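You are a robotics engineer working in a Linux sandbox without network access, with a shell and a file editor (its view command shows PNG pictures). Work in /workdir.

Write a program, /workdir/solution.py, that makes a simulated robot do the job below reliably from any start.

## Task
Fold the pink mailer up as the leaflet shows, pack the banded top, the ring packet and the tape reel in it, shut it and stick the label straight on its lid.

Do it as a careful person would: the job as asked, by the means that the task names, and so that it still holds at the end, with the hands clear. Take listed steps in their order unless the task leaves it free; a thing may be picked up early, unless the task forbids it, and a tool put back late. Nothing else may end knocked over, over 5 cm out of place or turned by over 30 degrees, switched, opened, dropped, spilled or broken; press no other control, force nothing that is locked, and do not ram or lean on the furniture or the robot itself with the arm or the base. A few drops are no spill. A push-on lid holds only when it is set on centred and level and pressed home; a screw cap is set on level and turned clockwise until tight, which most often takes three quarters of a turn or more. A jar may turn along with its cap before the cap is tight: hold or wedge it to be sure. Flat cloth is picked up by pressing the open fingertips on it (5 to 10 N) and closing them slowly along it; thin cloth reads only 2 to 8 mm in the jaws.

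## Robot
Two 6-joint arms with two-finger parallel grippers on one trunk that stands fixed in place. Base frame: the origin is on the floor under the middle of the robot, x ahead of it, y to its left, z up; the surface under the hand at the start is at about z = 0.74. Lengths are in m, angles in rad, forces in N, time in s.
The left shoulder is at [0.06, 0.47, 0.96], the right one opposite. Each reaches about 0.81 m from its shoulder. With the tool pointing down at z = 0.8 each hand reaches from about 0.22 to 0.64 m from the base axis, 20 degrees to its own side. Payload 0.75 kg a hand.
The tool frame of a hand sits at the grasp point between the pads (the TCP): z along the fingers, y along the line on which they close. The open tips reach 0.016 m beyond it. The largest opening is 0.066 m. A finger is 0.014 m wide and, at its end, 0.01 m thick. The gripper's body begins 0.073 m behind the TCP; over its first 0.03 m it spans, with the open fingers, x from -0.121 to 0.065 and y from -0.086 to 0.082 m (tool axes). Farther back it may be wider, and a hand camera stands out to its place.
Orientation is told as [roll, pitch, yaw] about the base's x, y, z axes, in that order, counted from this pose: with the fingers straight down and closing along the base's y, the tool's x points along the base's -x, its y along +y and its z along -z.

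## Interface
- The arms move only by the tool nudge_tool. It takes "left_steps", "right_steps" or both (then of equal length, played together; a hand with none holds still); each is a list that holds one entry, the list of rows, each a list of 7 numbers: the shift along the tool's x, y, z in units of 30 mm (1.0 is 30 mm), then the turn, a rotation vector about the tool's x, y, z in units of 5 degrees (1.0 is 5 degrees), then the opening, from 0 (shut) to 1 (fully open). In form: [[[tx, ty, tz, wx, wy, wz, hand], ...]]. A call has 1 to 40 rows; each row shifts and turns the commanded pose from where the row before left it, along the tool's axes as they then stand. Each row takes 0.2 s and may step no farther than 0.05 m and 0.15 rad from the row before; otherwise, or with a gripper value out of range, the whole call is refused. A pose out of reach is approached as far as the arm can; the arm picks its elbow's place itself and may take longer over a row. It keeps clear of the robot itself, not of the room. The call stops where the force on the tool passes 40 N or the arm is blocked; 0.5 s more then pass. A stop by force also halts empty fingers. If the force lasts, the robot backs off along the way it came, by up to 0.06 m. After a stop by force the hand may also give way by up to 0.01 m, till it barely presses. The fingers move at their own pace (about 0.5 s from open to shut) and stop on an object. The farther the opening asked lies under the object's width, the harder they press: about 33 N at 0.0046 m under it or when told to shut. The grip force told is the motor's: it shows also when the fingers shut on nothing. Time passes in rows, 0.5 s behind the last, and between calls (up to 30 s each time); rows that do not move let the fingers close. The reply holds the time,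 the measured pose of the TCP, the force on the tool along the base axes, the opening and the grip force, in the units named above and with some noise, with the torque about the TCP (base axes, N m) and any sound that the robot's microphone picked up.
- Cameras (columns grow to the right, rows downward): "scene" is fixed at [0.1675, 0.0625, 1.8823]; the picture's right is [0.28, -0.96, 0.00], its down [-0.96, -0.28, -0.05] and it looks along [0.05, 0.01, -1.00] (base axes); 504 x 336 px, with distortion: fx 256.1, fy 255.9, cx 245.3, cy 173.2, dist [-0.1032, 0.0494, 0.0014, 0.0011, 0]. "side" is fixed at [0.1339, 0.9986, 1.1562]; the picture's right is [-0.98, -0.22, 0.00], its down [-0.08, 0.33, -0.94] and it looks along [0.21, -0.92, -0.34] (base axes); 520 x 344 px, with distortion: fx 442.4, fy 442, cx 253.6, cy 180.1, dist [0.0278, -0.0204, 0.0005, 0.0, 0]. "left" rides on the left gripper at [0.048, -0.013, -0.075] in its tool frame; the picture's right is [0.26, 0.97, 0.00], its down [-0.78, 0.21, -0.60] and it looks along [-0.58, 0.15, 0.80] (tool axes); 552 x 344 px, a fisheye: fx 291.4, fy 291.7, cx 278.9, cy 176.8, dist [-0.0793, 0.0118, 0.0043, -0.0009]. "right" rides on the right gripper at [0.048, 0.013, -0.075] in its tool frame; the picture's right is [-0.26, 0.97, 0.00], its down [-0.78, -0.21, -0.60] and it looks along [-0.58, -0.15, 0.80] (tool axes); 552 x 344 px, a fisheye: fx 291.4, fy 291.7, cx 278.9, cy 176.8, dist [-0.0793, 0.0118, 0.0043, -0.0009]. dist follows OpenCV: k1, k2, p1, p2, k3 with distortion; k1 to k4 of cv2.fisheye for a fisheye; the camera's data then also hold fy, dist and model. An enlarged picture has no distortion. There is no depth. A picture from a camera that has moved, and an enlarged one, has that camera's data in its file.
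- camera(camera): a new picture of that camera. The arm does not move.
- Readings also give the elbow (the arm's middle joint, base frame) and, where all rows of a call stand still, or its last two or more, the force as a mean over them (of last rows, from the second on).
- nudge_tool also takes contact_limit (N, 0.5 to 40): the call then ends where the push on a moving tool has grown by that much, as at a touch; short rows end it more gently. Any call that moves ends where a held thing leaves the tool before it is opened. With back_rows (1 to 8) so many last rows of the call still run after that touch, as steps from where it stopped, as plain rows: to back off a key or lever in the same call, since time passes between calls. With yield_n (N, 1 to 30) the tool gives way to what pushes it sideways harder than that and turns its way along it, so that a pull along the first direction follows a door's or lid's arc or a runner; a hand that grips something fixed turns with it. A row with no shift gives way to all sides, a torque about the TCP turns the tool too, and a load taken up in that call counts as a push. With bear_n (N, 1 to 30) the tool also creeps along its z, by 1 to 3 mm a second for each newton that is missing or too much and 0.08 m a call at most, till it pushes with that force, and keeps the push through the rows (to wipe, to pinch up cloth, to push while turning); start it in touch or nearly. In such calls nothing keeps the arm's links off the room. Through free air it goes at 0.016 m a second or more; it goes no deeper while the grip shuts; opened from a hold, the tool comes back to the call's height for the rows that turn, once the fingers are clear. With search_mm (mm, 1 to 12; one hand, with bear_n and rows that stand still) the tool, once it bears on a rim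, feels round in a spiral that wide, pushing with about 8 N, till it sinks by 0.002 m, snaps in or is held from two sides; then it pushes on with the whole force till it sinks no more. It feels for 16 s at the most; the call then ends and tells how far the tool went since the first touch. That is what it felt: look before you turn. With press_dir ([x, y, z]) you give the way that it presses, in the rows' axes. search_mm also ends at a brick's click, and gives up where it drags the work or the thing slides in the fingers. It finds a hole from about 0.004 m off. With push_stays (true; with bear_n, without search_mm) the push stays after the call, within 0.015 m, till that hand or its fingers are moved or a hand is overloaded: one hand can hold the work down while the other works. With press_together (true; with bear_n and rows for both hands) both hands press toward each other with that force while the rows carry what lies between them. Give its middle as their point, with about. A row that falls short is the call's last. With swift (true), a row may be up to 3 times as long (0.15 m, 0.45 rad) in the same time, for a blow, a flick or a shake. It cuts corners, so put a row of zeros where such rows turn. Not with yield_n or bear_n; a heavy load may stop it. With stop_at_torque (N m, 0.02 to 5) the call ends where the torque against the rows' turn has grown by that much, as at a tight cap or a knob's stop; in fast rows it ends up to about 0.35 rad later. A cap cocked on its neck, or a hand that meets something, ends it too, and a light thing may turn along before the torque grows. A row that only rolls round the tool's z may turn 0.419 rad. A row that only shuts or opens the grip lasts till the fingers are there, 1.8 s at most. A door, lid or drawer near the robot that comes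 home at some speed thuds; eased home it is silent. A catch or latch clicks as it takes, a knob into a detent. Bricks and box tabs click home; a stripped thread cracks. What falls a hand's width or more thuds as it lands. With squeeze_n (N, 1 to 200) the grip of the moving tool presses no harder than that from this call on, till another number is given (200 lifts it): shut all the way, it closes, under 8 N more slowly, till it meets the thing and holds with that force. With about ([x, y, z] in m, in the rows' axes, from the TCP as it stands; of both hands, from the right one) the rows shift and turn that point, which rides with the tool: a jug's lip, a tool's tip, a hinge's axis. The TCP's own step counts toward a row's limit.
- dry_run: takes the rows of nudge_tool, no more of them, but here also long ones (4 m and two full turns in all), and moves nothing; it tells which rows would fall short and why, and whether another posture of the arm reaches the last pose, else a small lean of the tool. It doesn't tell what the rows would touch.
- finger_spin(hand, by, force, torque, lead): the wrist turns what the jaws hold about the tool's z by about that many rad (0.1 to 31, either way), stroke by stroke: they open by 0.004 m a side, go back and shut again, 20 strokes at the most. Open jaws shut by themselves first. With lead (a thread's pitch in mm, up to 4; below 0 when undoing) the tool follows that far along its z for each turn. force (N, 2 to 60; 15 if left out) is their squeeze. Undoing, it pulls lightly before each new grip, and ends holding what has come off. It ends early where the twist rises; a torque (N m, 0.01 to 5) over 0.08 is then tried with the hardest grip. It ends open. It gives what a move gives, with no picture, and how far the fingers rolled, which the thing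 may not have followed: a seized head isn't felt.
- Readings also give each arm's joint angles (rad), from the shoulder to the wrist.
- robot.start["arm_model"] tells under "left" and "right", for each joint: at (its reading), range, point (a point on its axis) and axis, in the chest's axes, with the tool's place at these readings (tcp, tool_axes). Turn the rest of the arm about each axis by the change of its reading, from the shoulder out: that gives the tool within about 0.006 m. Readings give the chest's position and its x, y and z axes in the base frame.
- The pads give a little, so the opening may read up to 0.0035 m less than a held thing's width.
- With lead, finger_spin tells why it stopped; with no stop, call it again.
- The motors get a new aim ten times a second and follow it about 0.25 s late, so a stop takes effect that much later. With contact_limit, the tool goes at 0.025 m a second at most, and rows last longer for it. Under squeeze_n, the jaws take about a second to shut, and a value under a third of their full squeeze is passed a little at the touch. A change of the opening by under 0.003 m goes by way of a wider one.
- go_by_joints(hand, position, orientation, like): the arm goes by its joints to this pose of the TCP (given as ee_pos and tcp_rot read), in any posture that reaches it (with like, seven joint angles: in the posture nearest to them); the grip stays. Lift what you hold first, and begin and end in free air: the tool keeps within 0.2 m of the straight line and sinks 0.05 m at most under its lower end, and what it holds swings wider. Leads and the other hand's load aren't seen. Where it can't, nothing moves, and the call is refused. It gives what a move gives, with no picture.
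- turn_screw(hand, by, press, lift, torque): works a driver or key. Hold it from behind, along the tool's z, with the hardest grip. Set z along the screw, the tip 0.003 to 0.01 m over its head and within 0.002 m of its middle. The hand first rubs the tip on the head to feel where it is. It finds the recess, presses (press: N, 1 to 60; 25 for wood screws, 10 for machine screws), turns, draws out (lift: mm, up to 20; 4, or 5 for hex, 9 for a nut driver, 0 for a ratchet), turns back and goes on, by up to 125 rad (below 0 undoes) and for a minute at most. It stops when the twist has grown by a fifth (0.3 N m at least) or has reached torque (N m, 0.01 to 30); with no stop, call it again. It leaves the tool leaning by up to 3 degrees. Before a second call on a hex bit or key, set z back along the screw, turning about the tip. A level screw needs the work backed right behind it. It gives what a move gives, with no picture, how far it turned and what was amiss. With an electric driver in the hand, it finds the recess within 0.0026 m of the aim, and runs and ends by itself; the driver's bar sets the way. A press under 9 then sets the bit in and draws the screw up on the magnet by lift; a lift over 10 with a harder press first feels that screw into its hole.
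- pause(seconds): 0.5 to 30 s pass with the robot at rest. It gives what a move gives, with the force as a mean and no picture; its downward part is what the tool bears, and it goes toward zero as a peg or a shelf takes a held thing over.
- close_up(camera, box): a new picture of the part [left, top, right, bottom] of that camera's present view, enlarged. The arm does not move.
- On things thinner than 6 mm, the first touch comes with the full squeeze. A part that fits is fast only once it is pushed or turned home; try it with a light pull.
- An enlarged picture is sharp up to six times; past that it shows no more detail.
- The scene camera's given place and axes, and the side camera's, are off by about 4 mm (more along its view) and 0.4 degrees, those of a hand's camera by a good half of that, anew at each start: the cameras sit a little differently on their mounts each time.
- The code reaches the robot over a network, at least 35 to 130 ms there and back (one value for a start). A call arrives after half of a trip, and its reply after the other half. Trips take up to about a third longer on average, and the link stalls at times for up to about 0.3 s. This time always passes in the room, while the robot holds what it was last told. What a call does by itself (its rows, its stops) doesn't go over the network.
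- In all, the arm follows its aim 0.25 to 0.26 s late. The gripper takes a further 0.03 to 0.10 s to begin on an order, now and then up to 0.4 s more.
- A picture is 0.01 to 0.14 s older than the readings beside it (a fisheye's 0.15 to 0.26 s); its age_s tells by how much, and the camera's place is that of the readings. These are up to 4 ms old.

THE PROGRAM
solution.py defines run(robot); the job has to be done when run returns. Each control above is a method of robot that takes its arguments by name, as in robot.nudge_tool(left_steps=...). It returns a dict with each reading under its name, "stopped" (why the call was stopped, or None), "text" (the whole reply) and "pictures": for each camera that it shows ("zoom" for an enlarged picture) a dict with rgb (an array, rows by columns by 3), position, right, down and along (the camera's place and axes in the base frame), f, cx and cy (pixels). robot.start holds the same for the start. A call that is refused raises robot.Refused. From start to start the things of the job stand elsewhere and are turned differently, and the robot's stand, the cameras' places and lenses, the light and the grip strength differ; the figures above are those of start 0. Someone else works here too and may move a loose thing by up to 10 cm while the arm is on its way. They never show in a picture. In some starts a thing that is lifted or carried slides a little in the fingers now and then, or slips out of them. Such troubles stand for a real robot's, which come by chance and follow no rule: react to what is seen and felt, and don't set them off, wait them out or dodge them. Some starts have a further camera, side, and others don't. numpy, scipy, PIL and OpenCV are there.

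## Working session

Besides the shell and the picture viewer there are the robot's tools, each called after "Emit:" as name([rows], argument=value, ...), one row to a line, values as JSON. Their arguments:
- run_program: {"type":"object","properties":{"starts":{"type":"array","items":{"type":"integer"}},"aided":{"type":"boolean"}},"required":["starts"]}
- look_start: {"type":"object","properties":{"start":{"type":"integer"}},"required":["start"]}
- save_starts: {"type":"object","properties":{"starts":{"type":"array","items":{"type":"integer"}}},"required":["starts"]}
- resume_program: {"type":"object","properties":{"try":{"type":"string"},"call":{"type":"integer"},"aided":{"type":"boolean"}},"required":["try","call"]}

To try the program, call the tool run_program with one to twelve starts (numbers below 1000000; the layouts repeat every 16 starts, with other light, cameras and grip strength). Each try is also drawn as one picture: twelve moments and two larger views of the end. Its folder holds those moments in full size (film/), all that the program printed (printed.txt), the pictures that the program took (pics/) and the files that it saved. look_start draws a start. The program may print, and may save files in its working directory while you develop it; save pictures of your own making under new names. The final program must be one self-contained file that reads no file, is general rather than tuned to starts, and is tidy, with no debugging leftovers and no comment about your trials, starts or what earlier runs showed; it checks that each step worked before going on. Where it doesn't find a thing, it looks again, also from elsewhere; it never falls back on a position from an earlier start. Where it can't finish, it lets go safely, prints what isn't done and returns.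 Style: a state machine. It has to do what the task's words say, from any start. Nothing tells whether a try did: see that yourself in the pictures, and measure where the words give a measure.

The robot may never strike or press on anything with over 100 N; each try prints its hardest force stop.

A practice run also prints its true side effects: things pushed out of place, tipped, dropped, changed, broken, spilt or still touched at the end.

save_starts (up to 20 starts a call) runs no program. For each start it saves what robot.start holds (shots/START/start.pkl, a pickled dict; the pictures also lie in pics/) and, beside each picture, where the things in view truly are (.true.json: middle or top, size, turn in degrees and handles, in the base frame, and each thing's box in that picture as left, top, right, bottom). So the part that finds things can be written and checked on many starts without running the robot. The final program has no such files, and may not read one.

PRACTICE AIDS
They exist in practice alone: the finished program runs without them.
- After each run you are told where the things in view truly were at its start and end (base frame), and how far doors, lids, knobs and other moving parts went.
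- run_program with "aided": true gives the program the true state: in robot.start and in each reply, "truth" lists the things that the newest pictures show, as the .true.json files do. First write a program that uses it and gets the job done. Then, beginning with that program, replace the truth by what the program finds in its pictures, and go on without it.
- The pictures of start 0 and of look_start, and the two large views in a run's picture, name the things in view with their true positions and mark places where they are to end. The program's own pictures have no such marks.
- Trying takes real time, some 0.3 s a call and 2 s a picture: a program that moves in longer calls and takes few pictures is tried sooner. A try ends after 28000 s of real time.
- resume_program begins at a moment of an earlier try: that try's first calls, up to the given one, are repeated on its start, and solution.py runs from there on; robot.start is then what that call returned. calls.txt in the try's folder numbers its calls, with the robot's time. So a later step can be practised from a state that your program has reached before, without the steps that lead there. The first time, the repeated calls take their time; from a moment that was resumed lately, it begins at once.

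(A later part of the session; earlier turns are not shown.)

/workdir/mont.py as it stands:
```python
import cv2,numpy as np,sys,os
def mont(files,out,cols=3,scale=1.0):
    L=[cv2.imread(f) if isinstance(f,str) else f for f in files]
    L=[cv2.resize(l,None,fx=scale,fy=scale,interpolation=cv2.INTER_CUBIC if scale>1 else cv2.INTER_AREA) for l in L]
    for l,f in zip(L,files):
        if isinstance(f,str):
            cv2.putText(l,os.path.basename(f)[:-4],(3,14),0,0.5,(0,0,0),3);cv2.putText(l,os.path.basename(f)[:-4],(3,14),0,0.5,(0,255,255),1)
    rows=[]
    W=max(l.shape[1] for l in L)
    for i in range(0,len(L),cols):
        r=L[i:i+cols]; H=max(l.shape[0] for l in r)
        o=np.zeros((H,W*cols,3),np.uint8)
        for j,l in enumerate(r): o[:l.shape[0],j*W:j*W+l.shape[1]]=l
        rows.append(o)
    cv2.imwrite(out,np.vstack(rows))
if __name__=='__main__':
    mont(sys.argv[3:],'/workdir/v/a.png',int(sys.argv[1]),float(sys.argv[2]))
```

```bash
cd /workdir; cat tr.sh; ./tr.sh 109 170
```

```text
#!/bin/bash
# troubles of a batch
for d in runs/$1*; do echo "#### $d"; grep -A1 "TROUBLE" $d/notes.txt | grep -v "^--" | cut -c1-${2:-200} | sed "s/Trouble(//; s/the readings are from after the stop.*measured one//" | awk -v full=${3:-1} '/TROUBLE/{k=$0; sub(/\[[0-9]+\]/,"",k); show=(c[k]++<full); if(show) print; else printf "%s again; ",$1; next} show{print}'; grep -h "MOVED\|REFUSED\|thud\|crack\|label-lid\|END" $d/notes.txt | cut -c1-170 | awk '/REFUSED/{r++; if(r>2) next} {print}'; done
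#### runs/109_start84
  [429] TROUBLE 'the mailer does not look as it should') look:155<press_home:245
       | B91 LW93 Lid-6 RBE89 RFE89 RI96 RW90 RO90 RT83 Tk105 | box(-387,-133,192) y90.7 t16
  [434] TROUBLE 'the mailer does not look as it should') look:155<shut:230
       | B91 LW93 Lid-6 RBE89 RFE89 RI96 RW90 RO90 RT83 Tk105 | box(-387,-133,192) y90.7 t15
[439] again; [444] again; [449] again;   [419] MOVED banded top [0.363, 0.019, 0.751] 418 [0.32, 0.02, 0.751] 84.0 0
  [419] MOVED ring packet [0.363, 0.018, 0.768] 418 [0.32, 0.019, 0.768] 173.0 0
  [419] MOVED tape reel [0.361, 0.021, 0.784] 418 [0.318, 0.022, 0.784] 116.0 0
  [421] MOVED banded top [0.32, 0.02, 0.751] 420 [0.282, 0.169, 0.815] 91.0 15
  [421] MOVED ring packet [0.32, 0.019, 0.768] 420 [0.287, 0.17, 0.83] 179.0 15
  [421] MOVED tape reel [0.318, 0.022, 0.784] 420 [0.29, 0.174, 0.846] 122.0 15
  [425] MOVED banded top [0.282, 0.17, 0.814] 424 [0.233, 0.41, 0.944] 180.0 17
  [425] MOVED ring packet [0.286, 0.17, 0.83] 424 [0.239, 0.409, 0.96] -92.0 17
  [425] MOVED tape reel [0.29, 0.174, 0.846] 424 [0.241, 0.407, 0.976] -148.0 17
END undone: ['shut the lid', 'stick the label on'] t900 B91 LW93 Lid-6 RBE89 RFE89 RI96 RW90 RO90 RT83 Tk105 | box(-388,-133,192) y90.7 t15
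    label-lid (65,-887,-237) yaw -89.0 tilt 0 [0.814, 0.816]
#### runs/109_start85
  [83] TROUBLE 'an arm cannot go on') pin:179<break_creases:342<lift_walls:100
      L(-22,-74,5) e(0,0,0) F(-2,-1,7) w0 R(44,165,38) e(0,0,0) F(3,-5,2) w66 | B4 F8 RW9 | box(-14,0,8) y1.1 t8
[125] again; [157] again; [197] again; END undone: ['fold the mailer up', 'pack the banded top', 'pack the ring packet', 'pack the tape reel', 'shut the lid', 'stick the label on'] t363 LI19 LT4 | box(-11,-12,
    label-lid (354,-151,73) yaw 2.0 tilt 0 [0.814, 0.816]
#### runs/109_start86
  [423] TROUBLE 'the mailer does not look as it should') look:155<press_home:245
       | B91 LW90 Lid-6 RBE89 RFE90 RI85 RW92 RO90 RT94 Tk105 | box(-378,-123,195) y88.9 t17
  [428] TROUBLE 'the mailer does not look as it should') look:155<shut:230
       | B91 LW90 Lid-6 RBE89 RFE90 RI85 RW92 RO90 RT94 Tk105 | box(-378,-123,194) y88.9 t17
[433] again; [438] again; [443] again;   [413] MOVED banded top [0.368, 0.027, 0.751] 412 [0.325, 0.027, 0.751] -96.0 0
  [413] MOVED ring packet [0.369, 0.023, 0.768] 412 [0.326, 0.023, 0.768] 174.0 0
  [413] MOVED tape reel [0.366, 0.025, 0.784] 412 [0.324, 0.026, 0.784] -158.0 0
  [415] MOVED banded top [0.325, 0.027, 0.751] 414 [0.288, 0.179, 0.813] -88.0 16
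  [415] MOVED ring packet [0.326, 0.023, 0.768] 414 [0.293, 0.177, 0.829] -180.0 16
  [415] MOVED tape reel [0.324, 0.026, 0.784] 414 [0.312, 0.185, 0.84] -150.0 16
  [419] MOVED banded top [0.288, 0.18, 0.813] 418 [0.241, 0.411, 0.946] -1.0 17
  [419] MOVED ring packet [0.294, 0.178, 0.829] 418 [0.249, 0.41, 0.961] -92.0 17
  [419] MOVED tape reel [0.313, 0.186, 0.84] 418 [0.247, 0.424, 0.98] -65.0 17
END undone: ['shut the lid', 'stick the label on'] t863 B91 LW90 Lid-6 RBE89 RFE90 RI85 RW92 RO90 RT94 Tk105 | box(-378,-124,194) y88.9 t17
    label-lid (65,-821,-239) yaw -89.0 tilt 0 [0.814, 0.816]
#### runs/109_start87
  [91] TROUBLE 'an arm cannot go on') pin:179<break_creases:342<lift_walls:100
      L(-20,-75,5) e(0,0,0) F(-3,-1,7) w0 R(43,164,38) e(0,0,0) F(1,-3,1) w66 | B4 F8 RW9 | box(-4,1,9) y2.4 t9
[130] again;   [166] TROUBLE 'no finger got under the lid') enter_fork:318<tip_blank:337<lift_walls:99
      L(-182,-33,68) e(0,-1,-2) F(-4,-3,3) w2 R(63,180,39) e(19,15,-2) F(7,-3,4) w66 | LI33 LO21 LT9 | box(-10,-19,4) y-2.4 t3
  [549] TROUBLE 'the mailer does not look as it should') look:155<press_home:245
       | B91 LW91 Lid-6 RBE89 RFE89 RI90 RW89 RO90 RT89 Tk105 | box(-387,-143,193) y91.5 t17
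  [554] TROUBLE 'the mailer does not look as it should') look:155<shut:230
       | B91 LW91 Lid-6 RBE89 RFE89 RI90 RW89 RO90 RT89 Tk105 | box(-388,-143,193) y91.5 t17
[559] again; [564] again; [569] again;   [539] MOVED banded top [0.366, 0.028, 0.751] 538 [0.325, 0.03, 0.751] 84.0 0
  [539] MOVED ring packet [0.366, 0.025, 0.768] 538 [0.325, 0.027, 0.768] 173.0 0
  [539] MOVED tape reel [0.364, 0.024, 0.784] 538 [0.323, 0.026, 0.784] -121.0 0
  [541] MOVED banded top [0.325, 0.03, 0.751] 540 [0.291, 0.182, 0.814] 91.0 15
  [541] MOVED ring packet [0.325, 0.027, 0.768] 540 [0.295, 0.18, 0.83] 179.0 15
  [541] MOVED tape reel [0.323, 0.026, 0.784] 540 [0.299, 0.18, 0.845] -114.0 15
  [545] MOVED banded top [0.29, 0.183, 0.814] 544 [0.229, 0.416, 0.946] -179.0 18
  [545] MOVED ring packet [0.294, 0.181, 0.83] 544 [0.238, 0.415, 0.961] -92.0 19
  [545] MOVED tape reel [0.297, 0.181, 0.846] 544 [0.244, 0.413, 0.975] -26.0 19
END undone: ['shut the lid', 'stick the label on'] t1105 B91 LW91 Lid-6 RBE89 RFE89 RI90 RW89 RO90 RT89 Tk105 | box(-388,-143,193) y91.5 t17
    label-lid (9,-829,-237) yaw -90.0 tilt 0 [0.814, 0.816]
#### runs/109_start88
  [90] TROUBLE 'an arm cannot go on') pin:179<break_creases:342<lift_walls:100
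      L(-19,-74,6) e(0,0,0) F(-4,-1,6) w0 R(43,164,41) e(0,0,0) F(3,-5,2) w66 | B3 F7 RW8 | box(-9,1,11) y0.6 t9
[131] again; [168] again; [207] again; END undone: ['fold the mailer up', 'pack the banded top', 'pack the ring packet', 'pack the tape reel', 'shut the lid', 'stick the label on'] t392 LI22 | box(-10,-6,2) y-
    label-lid (358,-148,73) yaw 5.0 tilt 0 [0.814, 0.816]
#### runs/109_start89
  [310] TROUBLE 'the ring packet has been moved') pick:549<lay_in:577<pack:195
      L(-398,154,40) e(-1,0,0) F(0,1,3) w55 | B83 LBE89 LFE90 LI96 LO90 LT83 | box(1,-9,1) y-0.1 t0
  [449] TROUBLE 'the mailer does not look as it should') look:155<press_home:245
       | B91 LW93 Lid-6 RBE89 RFE89 RI85 RW90 RO90 RT94 Tk105 | box(-377,-136,194) y90.9 t17
  [454] TROUBLE 'the mailer does not look as it should') look:155<shut:230
       | B91 LW93 Lid-6 RBE89 RFE89 RI85 RW90 RO90 RT94 Tk105 | box(-377,-136,194) y90.9 t17
[459] again; [464] again; [469] again;   [439] MOVED banded top [0.353, 0.03, 0.751] 438 [0.313, 0.029, 0.751] -97.0 0
  [439] MOVED ring packet [0.355, 0.027, 0.768] 438 [0.314, 0.026, 0.768] 173.0 0
  [439] MOVED tape reel [0.352, 0.028, 0.784] 438 [0.313, 0.028, 0.784] -157.0 0
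  [441] MOVED banded top [0.313, 0.029, 0.751] 440 [0.278, 0.179, 0.812] -89.0 15
  [441] MOVED ring packet [0.314, 0.026, 0.768] 440 [0.283, 0.177, 0.828] 179.0 15
  [441] MOVED tape reel [0.313, 0.028, 0.784] 440 [0.286, 0.18, 0.844] -151.0 15
  [445] MOVED banded top [0.277, 0.18, 0.812] 444 [0.227, 0.412, 0.946] -1.0 17
  [445] MOVED ring packet [0.283, 0.178, 0.828] 444 [0.235, 0.413, 0.961] -92.0 17
  [445] MOVED tape reel [0.286, 0.181, 0.843] 444 [0.238, 0.411, 0.976] -64.0 17
END undone: ['shut the lid', 'stick the label on'] t894 B91 LW93 Lid-6 RBE89 RFE89 RI85 RW90 RO90 RT94 Tk105 | box(-377,-136,194) y90.9 t17
    label-lid (115,-774,-238) yaw -90.0 tilt 0 [0.814, 0.816]
#### runs/109_start90
  [391] TROUBLE 'the left wing of the lid is not folded') fold_wing:225
      R(184,-2,239) e(-1,0,-1) F(3,-5,-1) w66 | F90 RBE89 RFE89 RI85 RW91 RO90 RT94 Tk54 | box(0,3,1) y-0.1 t0
  [457] TROUBLE 'the mailer does not look as it should') look:155<press_home:245
       | B91 LW91 Lid-6 RBE89 RFE90 RI85 RW91 RO90 RT94 Tk107 | box(-380,-124,187) y94.5 t11
  [462] TROUBLE 'the mailer does not look as it should') look:155<shut:230
       | B91 LW91 Lid-6 RBE89 RFE90 RI85 RW91 RO90 RT94 Tk107 | box(-380,-124,187) y94.5 t11
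[467] again; [472] again; [477] again;   [447] MOVED banded top [0.373, 0.025, 0.751] 446 [0.333, 0.026, 0.751] -92.0 0
  [447] MOVED ring packet [0.374, 0.021, 0.768] 446 [0.334, 0.022, 0.768] 178.0 0
  [447] MOVED tape reel [0.372, 0.023, 0.784] 446 [0.332, 0.025, 0.784] -118.0 0
  [449] MOVED banded top [0.333, 0.026, 0.751] 448 [0.295, 0.176, 0.812] -88.0 14
  [449] MOVED ring packet [0.334, 0.022, 0.768] 448 [0.3, 0.174, 0.828] -179.0 14
  [449] MOVED tape reel [0.332, 0.025, 0.784] 448 [0.302, 0.178, 0.844] -114.0 14
  [453] MOVED banded top [0.296, 0.177, 0.812] 452 [0.248, 0.41, 0.94] 4.0 13
  [453] MOVED ring packet [0.3, 0.175, 0.828] 452 [0.254, 0.409, 0.955] -87.0 13
  [453] MOVED tape reel [0.302, 0.179, 0.844] 452 [0.256, 0.407, 0.971] -23.0 13
END undone: ['shut the lid', 'stick the label on'] t907 B91 LW91 Lid-6 RBE89 RFE90 RI85 RW91 RO90 RT94 Tk107 | box(-380,-124,186) y94.5 t11
    label-lid (-37,-773,-234) yaw -93.0 tilt 0 [0.814, 0.816]
#### runs/109_start91
  [86] TROUBLE 'an arm cannot go on') pin:179<break_creases:342<lift_walls:100
      L(-21,-74,5) e(0,0,0) F(-5,0,9) w0 R(43,166,39) e(0,0,0) F(2,-3,2) w66 | B4 F7 LT3 RW9 | box(-9,0,8) y1.9 t7
[124] again; [161] again; [198] again; END undone: ['fold the mailer up', 'pack the banded top', 'pack the ring packet', 'pack the tape reel', 'shut the lid', 'stick the label on'] t385 LI18 LT3 | box(-11,-10,
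    label-lid (339,-146,73) yaw 2.0 tilt 0 [0.814, 0.816]
#### runs/109_start92
  [398] TROUBLE 'the left wing of the lid is not folded') fold_wing:225
      R(184,-1,241) e(-1,0,1) F(1,-4,-1) w66 | F91 Lid6 RBE89 RFE90 RI98 RW92 RO90 RT82 Tk54 | box(-2,2,1) y-0.0 t0
  [464] TROUBLE 'the mailer does not look as it should') look:155<press_home:245
       | B91 LW93 Lid-6 RBE89 RFE89 RI98 RW92 RO90 RT82 Tk105 | box(-370,-81,193) y84.8 t18
  [469] TROUBLE 'the mailer does not look as it should') look:155<shut:230
       | B91 LW93 Lid-6 RBE89 RFE89 RI98 RW92 RO90 RT82 Tk105 | box(-370,-81,193) y84.8 t18
[474] again; [479] again; [484] again;   [390] MOVED banded top [0.371, 0.041, 0.751] 389 [0.353, 0.049, 0.752] -84.0 0
  [390] MOVED ring packet [0.368, 0.042, 0.768] 389 [0.35, 0.05, 0.768] 5.0 0
  [390] MOVED tape reel [0.367, 0.043, 0.784] 389 [0.349, 0.051, 0.784] -103.0 0
  [454] MOVED banded top [0.354, 0.049, 0.751] 453 [0.312, 0.044, 0.751] -87.0 0
  [454] MOVED ring packet [0.351, 0.05, 0.768] 453 [0.309, 0.044, 0.768] 2.0 0
  [454] MOVED tape reel [0.35, 0.051, 0.784] 453 [0.308, 0.046, 0.784] -106.0 0
  [456] MOVED banded top [0.312, 0.044, 0.751] 455 [0.258, 0.192, 0.811] -82.0 14
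  [456] MOVED ring packet [0.309, 0.044, 0.768] 455 [0.258, 0.194, 0.828] 6.0 14
  [456] MOVED tape reel [0.308, 0.046, 0.784] 455 [0.262, 0.198, 0.843] -101.0 14
  [460] MOVED banded top [0.257, 0.193, 0.811] 459 [0.235, 0.415, 0.943] 1.0 19
  [460] MOVED ring packet [0.257, 0.195, 0.827] 459 [0.239, 0.41, 0.959] 88.0 19
  [460] MOVED tape reel [0.261, 0.198, 0.843] 459 [0.243, 0.41, 0.975] -19.0 19
END undone: ['shut the lid', 'stick the label on'] t968 B91 LW93 Lid-6 RBE89 RFE89 RI98 RW92 RO90 RT82 Tk105 | box(-370,-81,192) y84.8 t18
    label-lid (8,-776,-236) yaw -90.0 tilt 0 [0.814, 0.816]
#### runs/109_start93
  [88] TROUBLE 'an arm cannot go on') pin:179<break_creases:342<lift_walls:100
      L(-19,-73,4) e(0,0,0) F(-6,-2,8) w0 R(43,164,40) e(0,0,0) F(2,-5,2) w66 | B4 F8 LO4 RW10 | box(-2,3,9) y1.9 t8
[127] again; [164] again;   [266] TROUBLE 'the mailer has moved under the hand') hold:213<fold_front:124
      L(-139,28,3) e(0,6,-1) F(-3,-1,20) w66 | B78 F26 LI18 LW14 LT3 | box(-1,1,2) y0.0 t0
  [609] MOVED tape reel [0.352, 0.018, 0.784] 608 [0.364, 0.018, 0.784] -112.0 0
  [615] MOVED banded top [0.373, 0.022, 0.751] 614 [0.35, 0.025, 0.751] -103.0 0
  [615] MOVED ring packet [0.372, 0.019, 0.768] 614 [0.348, 0.022, 0.768] 167.0 0
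  [615] MOVED tape reel [0.372, 0.018, 0.784] 614 [0.348, 0.022, 0.784] -120.0 0
END undone: [] t1362 LBE89 LFE89 LI89 LW96 LO90 LT90 RBE89 RT83 | box(-1,0,1) y-0.4 t0
    label-lid (22,3,2) yaw 0.0 tilt 0 [0.815, 0.817]
#### runs/109_start94
  [462] TROUBLE 'the mailer does not look as it should') look:155<press_home:245
       | B91 LW90 Lid-6 RBE89 RFE90 RI85 RW92 RO90 RT95 Tk105 | box(-374,-129,195) y90.2 t17
  [467] TROUBLE 'the mailer does not look as it should') look:155<shut:230
       | B91 LW90 Lid-6 RBE89 RFE90 RI85 RW92 RO90 RT95 Tk105 | box(-374,-129,195) y90.2 t17
[472] again; [477] again; [482] again;   [452] MOVED banded top [0.362, 0.036, 0.751] 451 [0.321, 0.037, 0.751] -97.0 0
  [452] MOVED ring packet [0.36, 0.03, 0.768] 451 [0.319, 0.032, 0.768] -7.0 0
  [452] MOVED tape reel [0.358, 0.031, 0.784] 451 [0.317, 0.034, 0.784] 105.0 0
  [454] MOVED banded top [0.321, 0.037, 0.751] 453 [0.287, 0.188, 0.814] -90.0 15
  [454] MOVED ring packet [0.319, 0.032, 0.768] 453 [0.29, 0.184, 0.831] -1.0 15
  [454] MOVED tape reel [0.317, 0.034, 0.784] 453 [0.292, 0.187, 0.847] 112.0 15
  [458] MOVED banded top [0.286, 0.189, 0.814] 457 [0.232, 0.414, 0.948] -1.0 18
  [458] MOVED ring packet [0.289, 0.185, 0.831] 457 [0.242, 0.411, 0.961] 88.0 18
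  [458] MOVED tape reel [0.292, 0.187, 0.846] 457 [0.246, 0.409, 0.977] -158.0 18
END undone: ['shut the lid', 'stick the label on'] t934 B91 LW90 Lid-6 RBE89 RFE90 RI85 RW92 RO90 RT95 Tk105 | box(-374,-129,195) y90.2 t17
    label-lid (66,-724,-239) yaw -89.0 tilt 0 [0.814, 0.816]
#### runs/109_start95
  [160] TROUBLE 'the mailer has moved under the hand') hold:213<fold_front:124
      L(-154,16,4) e(-1,2,0) F(-2,-2,22) w66 | B80 F39 LI19 | box(2,1,2) y0.3 t0
  [506] TROUBLE 'the mailer does not look as it should') look:155<press_home:245
       | B91 LW92 Lid-6 RBE89 RFE89 RI86 RW90 RO90 RT94 Tk105 | box(-374,-114,192) y90.0 t15
  [511] TROUBLE 'the mailer does not look as it should') look:155<shut:230
       | B91 LW92 Lid-6 RBE89 RFE89 RI86 RW90 RO90 RT94 Tk105 | box(-374,-114,191) y90.0 t15
[516] again; [521] again; [526] again;   [496] MOVED banded top [0.362, 0.028, 0.751] 495 [0.319, 0.028, 0.751] -94.0 0
  [496] MOVED ring packet [0.361, 0.03, 0.768] 495 [0.317, 0.03, 0.768] 176.0 0
  [496] MOVED tape reel [0.362, 0.029, 0.784] 495 [0.319, 0.03, 0.784] -139.0 0
  [498] MOVED banded top [0.319, 0.028, 0.751] 497 [0.281, 0.179, 0.814] -87.0 15
  [498] MOVED ring packet [0.317, 0.03, 0.768] 497 [0.283, 0.183, 0.83] -178.0 15
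  [498] MOVED tape reel [0.319, 0.03, 0.784] 497 [0.304, 0.188, 0.84] -132.0 15
  [502] MOVED banded top [0.28, 0.18, 0.814] 501 [0.24, 0.411, 0.945] 1.0 18
  [502] MOVED ring packet [0.282, 0.183, 0.83] 501 [0.243, 0.408, 0.961] -91.0 18
  [502] MOVED tape reel [0.304, 0.188, 0.841] 501 [0.245, 0.425, 0.979] -46.0 18
END undone: ['shut the lid', 'stick the label on'] t1075 B91 LW92 Lid-6 RBE89 RFE89 RI86 RW90 RO90 RT94 Tk105 | box(-375,-114,191) y90.0 t15
    label-lid (104,-724,-237) yaw -90.0 tilt 0 [0.814, 0.816]
```

```bash
cd /workdir && for s in 84 86 93; do grep "tuck_in" runs/109_start$s/trace.txt | sed 's/ LBE[0-9]* \| LFE[0-9]* \| RBE[0-9]* \| RFE[0-9]* / /g; s/ [LR][IOTBF]E\?[0-9]\+//g' | cut -c1-200; grep -A8 "== .* shut" runs/109_start$s/notes.txt | head -9 | cut -c1-200; done; ls runs/109_start84/s*tuck*; grep -h "out of reach" runs/109*/notes.txt | sed 's/^ *\[[0-9]*\] //' | cut -c1-230 | sort | uniq -c | sort -rn | head -20
```

```text
398 t864 >tuck_in<shut: R(156,71,106) e(-280,123,-185) F(2,-6,3) w66 | B86 F91 RW90 Tk54 | box(-1,-3,1) y-0.3 t0 
399 t866 tuck_in<shut: R(55,68,29) e(0,-2,-2) F(5,-8,4) w0 | B86 F91 RW90 | box(-1,-3,1) y-0.3 t0 
402 t868 tuck_in<shut: R(54,71,30) e(-1,1,-1) F(0,0,-5) w0 | B86 F91 RW90 | box(-1,-3,1) y-0.3 t0 
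404 t868 tuck_in<shut: R(55,69,31) e(0,-1,0) F(-6,9,-7) w0 | B86 F91 RW90 | box(-1,-3,1) y-0.3 t0 
406 t870 tuck_in<shut: R(55,63,32) e(0,1,1) F(-6,10,-6) w0 | B86 F91 RW90 | box(-1,-3,1) y-0.3 t0 
408 t872 >tuck_in<shut: R(55,63,31) e(0,1,0) F(-5,8,-6) w0 | B86 F91 RW90 Tk54 | box(-1,-3,1) y-0.3 t0 
409 t874 tuck_in<shut: L(45,63,237) e(0,0,1) F(-7,-5,0) w66 R(55,63,32) e(0,1,1) F(-4,7,-6) w0 | B86 F91 RW90 Tk54 | box(-1,-3,1) y-0.3 t0 
411 t878 tuck_in<shut: L(41,12,158) e(-4,1,-4) F(1,0,6) w66 R(55,63,33) e(0,1,2) F(-3,6,-5) w0 | B91 LW93 Lid14 RW90 Tk111 | box(-3,-4,1) y-1.3 t0 
413 t880 tuck_in<shut: L(37,8,120) e(-8,13,0) F(1,1,6) w66 R(55,63,33) e(0,1,2) F(-3,6,-4) w0 | B91 LW93 Lid16 RW90 Tk120 | box(-3,-4,1) y-0.3 t0 
415 t881 tuck_in<shut: L(38,2,99) e(-7,13,0) F(2,2,4) w66 R(54,63,34) e(-1,1,3) F(-2,6,-4) w0 | B91 F91 Lid26 RW90 Tk111 | box(-3,-4,1) y-0.3 t0 
417 t883 tuck_in<shut: L(37,-1,96) e(-8,17,2) F(1,1,9) w65 R(54,63,34) e(-1,1,3) F(-3,5,-4) w0 | B91 F91 Lid29 RW90 Tk108 | box(-3,-4,1) y-0.3 t0 
419 t890 tuck_in<shut: L(43,-21,108) e(-2,18,18) F(-2,3,28) w66 R(54,62,35) e(-1,0,4) F(-2,4,-4) w0 | B91 LW93 Lid-15 RW90 Tk112 | box(-4,-44,1) y-5.3 t0 
421 t893 tuck_in<shut: L(-121,-35,169) e(-1,1,-1) F(5,8,-3) w66 R(54,62,35) e(-1,0,4) F(-2,3,-3) w0 | B91 LW93 Lid-6 RW90 Tk106 | box(-151,-86,66) y2.7 t15 
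423 t896 tuck_in<shut: L(-121,-36,169) e(-1,0,-1) F(5,7,-4) w66 R(155,72,101) e(0,-1,0) F(-5,8,-6) w0 | B91 LW93 Lid-6 RW90 Tk106 | box(-151,-87,66) y2.7 t16 
== [391] t851 shut
  [393] look (0,0,0) 0.93 B84 || LBE89 LFE89 LI85 LW93 LO90 LT94 RW90 Tk54 | box(-1,-4,1) y-0.3 t0
  [396] ASIDE (0,2,-1) 0.90 B84 F92 Lid3 Tk53 || LBE89 LFE89 LI85 LW93 LO90 LT94 Tk54 | box(1,-3,1) y0.4 t0
  [419] MOVED banded top [0.363, 0.019, 0.751] 418 [0.32, 0.02, 0.751] 84.0 0
  [419] MOVED ring packet [0.363, 0.018, 0.768] 418 [0.32, 0.019, 0.768] 173.0 0
  [419] MOVED tape reel [0.361, 0.021, 0.784] 418 [0.318, 0.022, 0.784] 116.0 0
  [421] MOVED banded top [0.32, 0.02, 0.751] 420 [0.282, 0.169, 0.815] 91.0 15
  [421] MOVED ring packet [0.32, 0.019, 0.768] 420 [0.287, 0.17, 0.83] 179.0 15
  [421] MOVED tape reel [0.318, 0.022, 0.784] 420 [0.29, 0.174, 0.846] 122.0 15
392 t828 >tuck_in<shut: R(156,71,106) e(-292,133,-185) F(3,-6,3) w66 | B84 F91 RW92 Tk54 | box(4,-1,1) y-1.1 t0 
393 t830 tuck_in<shut: R(55,68,30) e(0,-2,0) F(6,-7,5) w0 | B84 F91 RW92 | box(4,-1,1) y-1.1 t0 
396 t831 tuck_in<shut: R(54,70,31) e(-1,0,0) F(5,-9,4) w0 | B84 F91 RW92 | box(4,-1,1) y-1.1 t0 
398 t832 tuck_in<shut: R(54,64,34) e(-1,1,3) F(-7,10,-7) w0 | B84 F91 RW92 | box(4,-1,1) y-1.1 t0 
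400 t834 >tuck_in<shut: R(54,63,33) e(-1,1,3) F(-6,10,-6) w0 | B84 F91 RW92 Tk54 | box(4,-1,1) y-1.1 t0 
401 t836 tuck_in<shut: L(44,69,238) e(-1,2,2) F(-8,-6,-1) w66 R(54,63,34) e(-1,1,3) F(-4,9,-6) w0 | B84 F91 RW92 Tk54 | box(4,-1,1) y-1.1 t0 
403 t837 tuck_in<shut: L(46,68,237) e(1,1,0) F(-9,-6,-3) w66 R(54,63,34) e(-1,1,3) F(-4,9,-6) w0 | B84 F91 RW92 Tk54 | box(4,-1,1) y-1.1 t0 
405 t841 tuck_in<shut: L(43,12,157) e(-2,2,-5) F(3,1,6) w65 R(54,63,34) e(-1,1,3) F(-4,8,-5) w0 | B91 LW90 Lid14 RW92 Tk112 | box(4,-2,1) y-1.1 t0 
407 t843 tuck_in<shut: L(39,7,121) e(-6,12,1) F(3,1,6) w66 R(54,64,35) e(-1,2,4) F(-4,6,-5) w0 | B91 LW90 Lid16 RW92 Tk119 | box(4,-1,1) y-1.1 t0 
409 t844 tuck_in<shut: L(38,1,99) e(-7,12,0) F(4,1,6) w66 R(54,64,35) e(-1,2,4) F(-4,6,-5) w0 | B91 F91 Lid26 RW92 Tk110 | box(4,-1,1) y-1.1 t0 
411 t846 tuck_in<shut: L(38,-2,95) e(-7,16,1) F(4,1,10) w65 R(54,64,36) e(-1,2,5) F(-3,6,-4) w0 | B91 F91 Lid30 RW92 Tk108 | box(4,-1,1) y-1.1 t0 
413 t852 tuck_in<shut: L(46,-24,108) e(1,15,18) F(3,6,28) w66 R(54,64,37) e(-1,2,6) F(-2,5,-4) w0 | B91 LW90 Lid-15 RW92 Tk112 | box(3,-44,1) y-6.1 t0 
415 t856 tuck_in<shut: L(-121,-36,168) e(-1,0,-2) F(5,7,-4) w66 R(54,64,37) e(-1,2,7) F(-2,4,-3) w0 | B91 LW90 Lid-6 RW92 Tk106 | box(-147,-83,65) y0.9 t16 
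417 t858 tuck_in<shut: L(-122,-36,168) e(-2,0,-2) F(4,5,-4) w66 R(155,74,102) e(0,2,1) F(-4,10,-5) w0 | B91 LW90 Lid-6 RW92 Tk106 | box(-148,-83,65) y0.9 t15 
== [385] t816 shut
  [387] look (0,0,0) 0.92 B85 || LBE89 LFE89 LI85 LW90 LO90 LT94 RW92 Tk54 | box(4,-1,1) y-1.1 t0
  [390] ASIDE (0,-1,-1) 0.88 B83 F91 Lid3 Tk54 || LBE89 LFE89 LI85 LW90 LO90 LT94 Tk54 | box(3,-1,1) y-0.6 t0
  [413] MOVED banded top [0.368, 0.027, 0.751] 412 [0.325, 0.027, 0.751] -96.0 0
  [413] MOVED ring packet [0.369, 0.023, 0.768] 412 [0.326, 0.023, 0.768] 174.0 0
  [413] MOVED tape reel [0.366, 0.025, 0.784] 412 [0.324, 0.026, 0.784] -158.0 0
  [415] MOVED banded top [0.325, 0.027, 0.751] 414 [0.288, 0.179, 0.813] -88.0 16
  [415] MOVED ring packet [0.326, 0.023, 0.768] 414 [0.293, 0.177, 0.829] -180.0 16
  [415] MOVED tape reel [0.324, 0.026, 0.784] 414 [0.312, 0.185, 0.84] -150.0 16
591 t1213 >tuck_in<shut: R(157,71,105) e(-285,79,-183) F(4,-6,2) w66 | B83 F91 Lid3 RW91 Tk54 | box(-1,-1,1) y-0.1 t0 
592 t1216 tuck_in<shut: R(55,69,30) e(0,-1,-1) F(5,-4,5) w0 | B83 F91 Lid3 RW91 | box(-1,-1,1) y-0.1 t0 
594 t1216 tuck_in<shut: R(54,71,31) e(-1,1,0) F(-6,8,-7) w0 | B83 F91 Lid3 RW91 | box(-1,-1,1) y-0.1 t0 
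596 t1218 tuck_in<shut: R(55,64,30) e(0,2,-1) F(-6,9,-6) w0 | B83 F91 Lid3 RW91 | box(-1,-1,1) y-0.1 t0 
598 t1219 >tuck_in<shut: R(55,64,30) e(0,2,-1) F(-4,7,-6) w0 | B83 F91 Lid3 RW91 Tk54 | box(-1,-1,1) y-0.1 t0 
599 t1221 tuck_in<shut: L(45,67,237) e(0,2,0) F(-7,-5,0) w65 R(55,64,31) e(0,2,0) F(-3,6,-6) w0 | B83 F91 Lid3 RW91 Tk54 | box(-1,-1,1) y-0.1 t0 
601 t1222 tuck_in<shut: L(44,66,234) e(-1,1,-3) F(6,5,2) w65 R(55,64,31) e(0,2,0) F(-4,6,-6) w0 | B83 F91 Lid3 RW91 Tk54 | box(-1,-1,1) y-0.1 t0 
603 t1223 tuck_in<shut: L(45,64,234) e(0,-1,-2) F(1,1,-6) w65 R(55,64,31) e(0,2,0) F(-3,5,-5) w0 | B83 F91 Lid3 RW91 Tk54 | box(-1,-1,1) y-0.1 t0 
605 t1224 tuck_in<shut: L(46,65,237) e(1,-1,0) F(1,2,-3) w65 R(55,64,31) e(0,2,0) F(-3,6,-6) w0 | B83 F91 Lid3 RW91 Tk54 | box(-1,-1,1) y-0.1 t0 
607 t1228 tuck_in<shut: L(44,11,158) e(-1,1,-3) F(-3,-2,4) w65 R(55,64,32) e(0,2,1) F(-3,4,-5) w0 | B88 LW96 Lid15 RW91 Tk114 | box(0,-7,1) y-3.1 t0 
609 t1230 tuck_in<shut: L(43,-3,121) e(-2,3,1) F(1,-2,6) w66 R(56,66,33) e(1,4,2) F(-3,5,-3) w0 | B90 F91 Lid38 RW91 Tk114 | box(0,6,1) y-0.1 t0 
611 t1231 tuck_in<shut: L(42,-6,99) e(-3,5,0) F(2,-1,5) w66 R(56,68,33) e(1,5,2) F(-2,4,-4) w0 | B90 F91 Lid47 RW91 Tk114 | box(0,10,1) y-1.1 t0 
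613 t1234 tuck_in<shut: L(41,-11,94) e(-4,7,0) F(2,-1,4) w54 R(57,69,33) e(2,7,3) F(-2,5,-5) w0 | B91 F91 Lid54 RW91 Tk112 | box(-1,13,1) y-3.1 t0 
615 t1240 tuck_in<shut: L(40,-32,87) e(-5,7,-3) F(1,3,12) w66 R(53,64,35) e(-2,2,4) F(-3,3,-3) w0 | B91 F83 Lid92 RW91 Tk88 | box(-2,-10,1) y-8.1 t0 
617 t1243 tuck_in<shut: L(-119,-35,171) e(1,1,1) F(4,7,-2) w66 R(54,64,35) e(-1,2,4) F(-2,3,-3) w0 | B91 Lid92 RW91 Tk88 | box(-2,-11,1) y-8.1 t0 
619 t1246 tuck_in<shut: L(-119,-36,171) e(1,0,1) F(4,6,-2) w66 R(155,72,103) e(0,0,2) F(-4,7,-5) w0 | LW96 RW91 | box(-2,-11,1) y-8.1 t0 
== [584] t1200 shut
  [586] look (0,0,0) 0.95 B83 || LBE89 LFE90 LI88 LW96 LO90 LT91 RW91 Tk54 | box(-1,0,1) y-0.1 t0
  [589] ASIDE (1,3,0) 0.89 B82 F91 Lid6 Tk52 || LBE89 LFE90 LI88 LW96 LO90 LT91 Lid3 Tk54 | box(2,0,1) y0.1 t0
  [609] MOVED tape reel [0.352, 0.018, 0.784] 608 [0.364, 0.018, 0.784] -112.0 0
  [615] MOVED banded top [0.373, 0.022, 0.751] 614 [0.35, 0.025, 0.751] -103.0 0
  [615] MOVED ring packet [0.372, 0.019, 0.768] 614 [0.348, 0.022, 0.768] 167.0 0
  [615] MOVED tape reel [0.372, 0.018, 0.784] 614 [0.348, 0.022, 0.784] -120.0 0
== [620] t1246 press_home
  [623] look (-11,5,-8) 0.87 B90 Lid95 Tk82 || LBE89 LFE90 LI88 LW96 LO90 LT91 RT81 | box(1,1,1) y-0.4 t0
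runs/109_start84/s401_tuck_in_side.png
runs/109_start84/s403_tuck_in_side.png
runs/109_start84/s405_tuck_in_side.png
runs/109_start84/s407_tuck_in_side.png
runs/109_start84/s410_tuck_in_side.png
runs/109_start84/s412_tuck_in_side.png
runs/109_start84/s414_tuck_in_side.png
runs/109_start84/s416_tuck_in_side.png
runs/109_start84/s418_tuck_in_side.png
runs/109_start84/s420_tuck_in_side.png
runs/109_start84/s422_tuck_in_side.png
runs/109_start84/s424_tuck_in_side.png
      8 pin<break_creases left hand out of reach, approached as far as the arm can: row 5 (row 5: the arm would meet the robot's body; short by 0.005 m and 0.017 rad)
      3 pin<break_creases left hand out of reach, approached as far as the arm can: row 5 (row 5: the arm would meet the robot's body; short by 0.004 m and 0.017 rad)
      3 pin<break_creases left hand out of reach, approached as far as the arm can: row 5 (row 5: the arm would meet the robot's body; short by 0.003 m and 0.0 rad)
      2 pin<break_creases left hand out of reach, approached as far as the arm can: row 7 (row 7: the arm would meet the robot's body; short by 0.005 m and 0.017 rad)
      2 pin<break_creases left hand out of reach, approached as far as the arm can: row 6 (row 6: the arm would meet the robot's body; short by 0.003 m and 0.0 rad)
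      2 pin<break_creases left hand out of reach, approached as far as the arm can: row 5 (row 5: the arm would meet the robot's body; short by 0.006 m and 0.017 rad)
      1 pin<break_creases left hand out of reach, approached as far as the arm can: row 6 (row 6: the arm would meet the robot's body; short by 0.005 m and 0.017 rad)
      1 pin<break_creases left hand out of reach, approached as far as the arm can: row 6 (row 6: the arm would meet the robot's body; short by 0.004 m and 0.017 rad)
      1 pin<break_creases left hand out of reach, approached as far as the arm can: row 4 (row 4: the arm would meet the robot's body; short by 0.004 m and 0.0 rad)
      1 pin<break_creases left hand out of reach, approached as far as the arm can: row 4 (row 4: the arm would meet the robot's body; short by 0.003 m and 0.0 rad)
      1 bear<pin left hand out of reach, approached as far as the arm can: row 2 (row 2: the arm would meet the robot's body; short by 0.003 m and 0.0 rad)
```

```bash
cd /workdir && python mont.py 3 0.62 $(ls runs/109_start84/s*tuck*side.png | tail -9) ; ls runs/109_start93/s*tuck*
```

```text
runs/109_start93/s593_tuck_in_side.png
runs/109_start93/s595_tuck_in_side.png
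runs/109_start93/s597_tuck_in_side.png
runs/109_start93/s600_tuck_in_side.png
runs/109_start93/s602_tuck_in_side.png
runs/109_start93/s604_tuck_in_side.png
runs/109_start93/s606_tuck_in_side.png
runs/109_start93/s608_tuck_in_side.png
runs/109_start93/s610_tuck_in_side.png
runs/109_start93/s612_tuck_in_side.png
runs/109_start93/s614_tuck_in_side.png
runs/109_start93/s616_tuck_in_side.png
runs/109_start93/s618_tuck_in_side.png
runs/109_start93/s620_tuck_in_side.png
```

View /workdir/v/a.png

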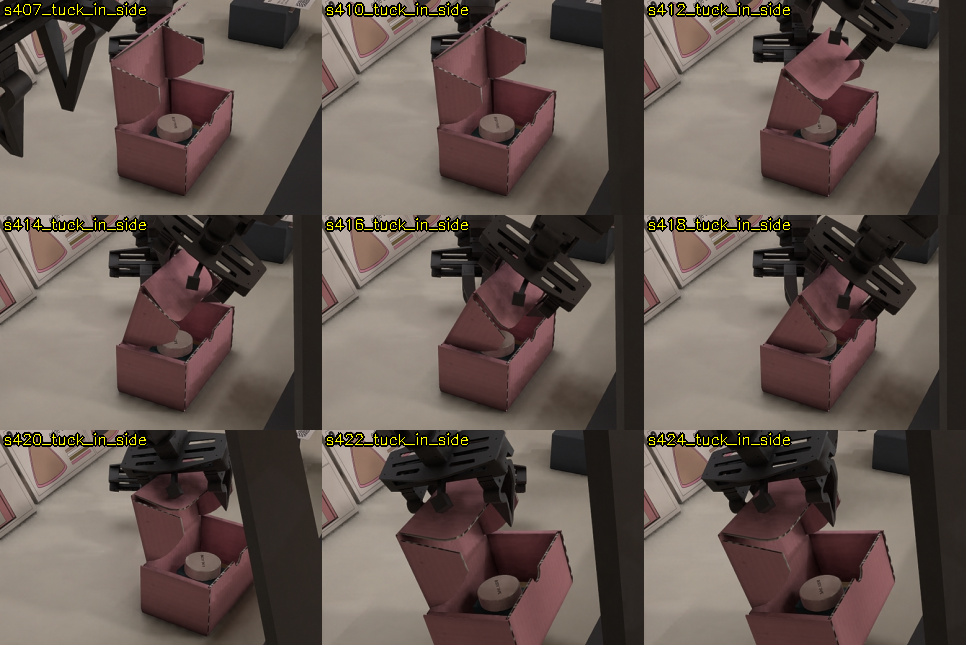

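```bash
cd /workdir && for o in old090 old095 old101 old102; do echo "######## $o"; awk '/def astride|def tuck_in|def wedge|def shut_lid/{p=1} /def press_lid/{p=0} p' $o/c_work.py 2>/dev/null | head -75; done | cut -c1-170
```

```text
######## old090
######## old095
    def astride(self, lid, tuck=None, lean=10):
        """The hand over the ridge between lid and tuck flap: its front fingertip on the flap, its rear one on the lid.
        With no angle for the flap, only the rear one touches."""
        R, grip = pad_tool(-90, lean, 25, 90), 1 if tuck is None else 0.72
        frames = panel_frames({"back": 90, "lid": lid, "tuck": tuck or 0})
        front = -R[:, 1] * np.sign(R[1, 1])

        def touch(panel, finger):
            axes, shift = frames[panel]
            ends = [finger * (33 * grip + y) * front + x * R[:, 0] for x in (-7, 7) for y in (0, 10)]
            return axes[:, 2], axes[:, 2] @ shift - max(ends @ axes[:, 2])

        def along(panel, finger, v):
            axes, shift = frames[panel]
            return axes[:, 1], v + axes[:, 1] @ (shift - finger * 33 * grip * front)

        if tuck is None:
            conditions, force = [touch("lid", -1), along("lid", -1, 172)], -8 * EZ
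        else:
            conditions, force = [touch("tuck", 1), along("tuck", 1, 263) if lid < 20 else touch("lid", -1)], 0 * EZ
        return dict(p=np.linalg.solve(*zip((EX, -45), *conditions)), R=R, grip=grip, force=force, speed=0.04)

    def tuck_in(self, hand):
        """Steer the tuck flap in behind the front wall while the other hand backs the box, and press the lid down."""
        stop, R = other(hand), tool(25, 60)
        behind = against(R, {"back": 87}, ["back"], (55, 79))
        self.fly(stop, behind + [100, 10, 70], R)
        self.go(stop, dict(p=behind + [50, 12, 15], R=R, grip=0), dict(p=behind + [0, 8, 0]), free=True)
        self.body.settle(stop)
        self.go(stop, dict(p=behind, speed=0.02))
        lid = self.folds["lid"] + self.folds["back"] - 90
        first = self.astride(lid, self.folds["tuck"])
        first["p"][1] += 73 * cosd(self.folds["back"])
        self.fly(hand, first["p"] + [30, 0, 45], first["R"])
        self.go(hand, dict(first, p=first["p"] + 12 * EZ), free=True)
        self.body.settle(hand)
        path = [(3, 68), (7, 82), (12, 96), (20, 106), (30, 110), (42, 110), (54, 110), (64, 109)]
        self.go(hand, first, *[self.astride(max(a, lid), tuck) for a, tuck in path])
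        self.go(hand, self.astride(72, None, -5), self.astride(82, None, -20), self.astride(94, None, -20), dict(rows=10))
        self.go(hand, dict(force=0 * EZ), dict(p=self.tip(hand) + [20, 0, 60]), dict(p=vec(120, -36, 170), speed=0.12), free=True)
        self.go(stop, dict(p=behind + [10, 7, 0]), dict(p=behind + [100, 10, 70]), free=True)
        self.folds.update(lid=95, tuck=82)

######## old101
    def astride(self, lid, tuck=None, grip=1, lean=10):
        """The hand over the ridge between lid and tuck flap: its front fingertip on the flap, its rear one on the lid.
        Wide open, only the front one touches; with no angle for the flap, only the rear one."""
        R = pad_tool(-90, lean, 25, 90)
        frames = panel_frames({"back": 90, "lid": lid, "tuck": tuck or 0})
        front = -R[:, 1] * np.sign(R[1, 1])

        def touch(panel, finger):
            axes, shift = frames[panel]
            ends = [finger * (33 * grip + y) * front + x * R[:, 0] for x in (-7, 7) for y in (0, 10)]
            return axes[:, 2], axes[:, 2] @ shift - max(ends @ axes[:, 2])

        def along(panel, finger, v):
            axes, shift = frames[panel]
            return axes[:, 1], v + axes[:, 1] @ (shift - finger * 33 * grip * front)

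        if tuck is None:
            conditions, force = [touch("lid", -1), along("lid", -1, 172)], -8 * EZ
        else:
            conditions, force = [touch("tuck", 1), along("tuck", 1, 263) if grip == 1 else touch("lid", -1)], 0 * EZ
        return dict(p=np.linalg.solve(*zip((EX, -45), *conditions)), R=R, grip=grip, force=force, speed=0.04)

    def tuck_in(self, hand):
        """Steer the tuck flap in behind the front wall while the other hand backs the box, and press the lid down."""
        stop, R = other(hand), tool(25, 60)
        behind = against(R, {"back": 87}, ["back"], (55, 79))
        self.fly(stop, behind + [100, 10, 70], R)
        self.go(stop, dict(p=behind + [50, 12, 15], R=R, grip=0), dict(p=behind + [0, 8, 0]), free=True)
        self.body.settle(stop)
        self.go(stop, dict(p=behind, speed=0.02))
        lid = self.folds["lid"] + self.folds["back"] - 90
        first = self.astride(lid, self.folds["tuck"])
        first["p"][1] += 73 * cosd(self.folds["back"])
        self.fly(hand, first["p"] + [30, 0, 45], first["R"])
        self.go(hand, dict(first, p=first["p"] + 12 * EZ), free=True)
        self.body.settle(hand)
        rolling = [(a + share * max(0, lid - 3), tuck) for a, tuck, share in ((3, 68, 1), (7, 82, 0.9), (12, 96, 0.4), (16, 104, 0))]
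        self.go(hand, first, *[self.astride(*angles) for angles in rolling],
                *[self.astride(a, tuck, 0.72) for a, tuck in ((22, 108), (30, 110), (42, 110), (54, 110), (64, 109))])
        self.go(hand, *[self.astride(a, lean=lean) for a, lean in ((72, -5), (82, -20), (94, -20))], dict(rows=10))
        self.go(hand, dict(force=0 * EZ), dict(p=self.tip(hand) + [20, 0, 60]), dict(p=vec(120, -36, 170), speed=0.12), free=True)
        self.go(stop, dict(p=behind + [10, 7, 0]), dict(p=behind + [100, 10, 70]), free=True)
        self.folds.update(lid=95, tuck=82)

######## old102
    def astride(self, lid, tuck=None, grip=1, lean=10):
        """The hand over the ridge between lid and tuck flap: its front fingertip on the flap, its rear one on the lid.
        Wide open, only the front one touches; with no angle for the flap, only the rear one."""
        R = pad_tool(-90, lean, 25, 90)
        frames = panel_frames({"back": 90, "lid": lid, "tuck": tuck or 0})
        front = -R[:, 1] * np.sign(R[1, 1])

        def touch(panel, finger):
            axes, shift = frames[panel]
            ends = [finger * (33 * grip + y) * front + x * R[:, 0] for x in (-7, 7) for y in (0, 10)]
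            return axes[:, 2], axes[:, 2] @ shift - max(ends @ axes[:, 2])

        def along(panel, finger, v):
            axes, shift = frames[panel]
            return axes[:, 1], v + axes[:, 1] @ (shift - finger * 33 * grip * front)

        if tuck is None:
            conditions, force = [touch("lid", -1), along("lid", -1, 172)], -8 * EZ
        else:
            conditions, force = [touch("tuck", 1), along("tuck", 1, 263) if grip == 1 else touch("lid", -1)], 0 * EZ
        return dict(p=np.linalg.solve(*zip((EX, -45), *conditions)), R=R, grip=grip, force=force, speed=0.04)

    def tuck_in(self, hand):
        """Steer the tuck flap in behind the front wall while the other hand backs the box, and press the lid down."""
        stop, R = other(hand), tool(25, 60)
        behind = against(R, {"back": 87}, ["back"], (55, 79))
        self.fly(stop, behind + [100, 10, 70], R)
        self.go(stop, dict(p=behind + [50, 12, 15], R=R, grip=0), dict(p=behind + [0, 8, 0]), free=True)
        self.body.settle(stop)
        self.go(stop, dict(p=behind, speed=0.02))
        lid = self.folds["lid"] + self.folds["back"] - 90
        first = self.astride(lid, self.folds["tuck"])
        first["p"][1] += 73 * cosd(self.folds["back"])
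        self.fly(hand, first["p"] + [30, 0, 45], first["R"])
        self.go(hand, dict(first, p=first["p"] + 12 * EZ), free=True)
        self.body.settle(hand)
        rolling = [(a + share * max(0, lid - 3), tuck) for a, tuck, share in ((3, 68, 1), (7, 82, 0.9), (12, 96, 0.4), (16, 104, 0))]
        self.go(hand, first, *[self.astride(*angles) for angles in rolling], self.astride(22, 109, 0.74))
        for tuck in (117, 123):
            self.go(hand, *[self.astride(a, tuck, 0.74) for a in (32, 40, 48, 56)], dict(rows=2))
            if self.miss(hand)[2] < 5:
                break
        else:
            raise Trouble("the tuck flap does not pass the front wall")
        self.go(hand, self.astride(63, 111, 0.72), *[self.astride(a, lean=lean) for a, lean in ((72, -5), (82, -20), (94, -20))], dict(rows=10))
        self.go(hand, dict(force=0 * EZ), dict(p=self.tip(hand) + [20, 0, 60]), dict(p=vec(120, -36, 170), speed=0.12), free=True)
        self.go(stop, dict(p=behind + [10, 7, 0]), dict(p=behind + [100, 10, 70]), free=True)
        self.folds.update(lid=95, tuck=82)
```

```bash
cd /workdir && for d in runs/09[0-9]* runs/10[0-2]*; do [ -f $d/trace.txt ] || continue; n=$(grep -c "tuck_in" $d/trace.txt); [ $n -gt 0 ] || continue; echo -n "${d#runs/}: "; grep " tuck_in" $d/trace.txt | grep " L(" | head -9 | while read l; do echo -n "$(echo "$l" | grep -o ' F[0-9]\+ ' | head -1 | tr -d ' ')$(echo "$l" | grep -o 'Lid-\?[0-9]*' | sed 's/Lid/L/')$(echo "$l" | grep -o 'Tk[0-9]*' | sed 's/Tk/T/')v$(echo "$l" | grep -o 'box([^)]*)' | cut -d, -f2) "; done; echo; done | cut -c1-200
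```

```text
094_start26: F82T54v2 F82L57T106v4 F82L92T88v0 L92T88v-1 v-1 
095_start36: F83T53v-3 F83T53v-3 F83L53T112v-7 F83L92T88v-10 L92T88v-11 v-11 
096_start54: F82L4T52v-3 F82L4T52v-3 F82L4T52v-3 F82L4T52v-3 F82L39T128v-9 F82L34T129v-29 L20T74v-29 L20T74v-29 F82L20T74v2 
101_start61: F84L4T51v0 F84L4T51v0 F84L4T51v0 F84L54T111v-2 F84L60T117v-2 F84L92T88v-3 L92T88v-5 v-5 
101_start66: F83L4T52v-4 F83L50T100v-2 F83L85T26v-3 L49v-11 L49T44v-11 F83L49T44v-3 F83L78T56v0 F83L86T24v-2 L52v-10 
101_start67: F83L4T51v-8 F83L60T106v-8 F83L66T107v-8 F83L94T85v-8 L94T85v-9 v-9 
102_start72: F84T53v-3 F84T53v-3 F84T53v-3 F84T53v-3 L15T111v-11 L9T138v-32 L-14T113v-41 L-5T107v-87 L-5T107v-88 
102_start73: F91T54v-9 F91T54v-9 F91T54v-9 F91T54v-9 L15T108v-9 F90L49T118v-11 F85L92T88v-18 L92T88v-18 v-18 
102_start74: F91T53v2 F91T53v2 L13T109v-1 F91L40T122v0 F91L31T121v2 F91L53T122v2 F89L92T88v-6 L92v-9 v-9 
102_start76: F90T54v1 F90T54v1 F90T54v1 F90T54v1 L12T112v-3 F90L29T131v-3 F90L25T137v-6 
102_start77: F91T54v1 F91T54v1 F91T54v1 L12T113v-4 F91L28T131v-4 L18T132v-7 F91L29T136v-7 L5T128v-29 L5T124v-55 
102_start79: F91T53v1 L14T106v0 F91L47T114v2 F91L37T113v3 F91L56T114v3 F84L92T88v-10 L92v-11 v-11 
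102_start81: F91T54v-1 F91T54v-1 F91T54v-1 L14T107v-4 F91L37T122v-3 F91L28T122v-3 F91L50T122v-3 F89L54T110v-14 L29v-26 
102_start83: F91T54v-6 L14T110v-7 F91L41T122v-7 F91L33T121v-6 F91L44T123v-6 F91L21T71v-6 L29T101v-5 F91L49T115v-5 F91L48T119v-4 
```

```bash
cd /workdir && python mont.py 2 1.25 runs/109_start84/s41[246]_tuck_in_side.png runs/109_start93/s610_tuck_in_side.png
```

```text
(no output)
```

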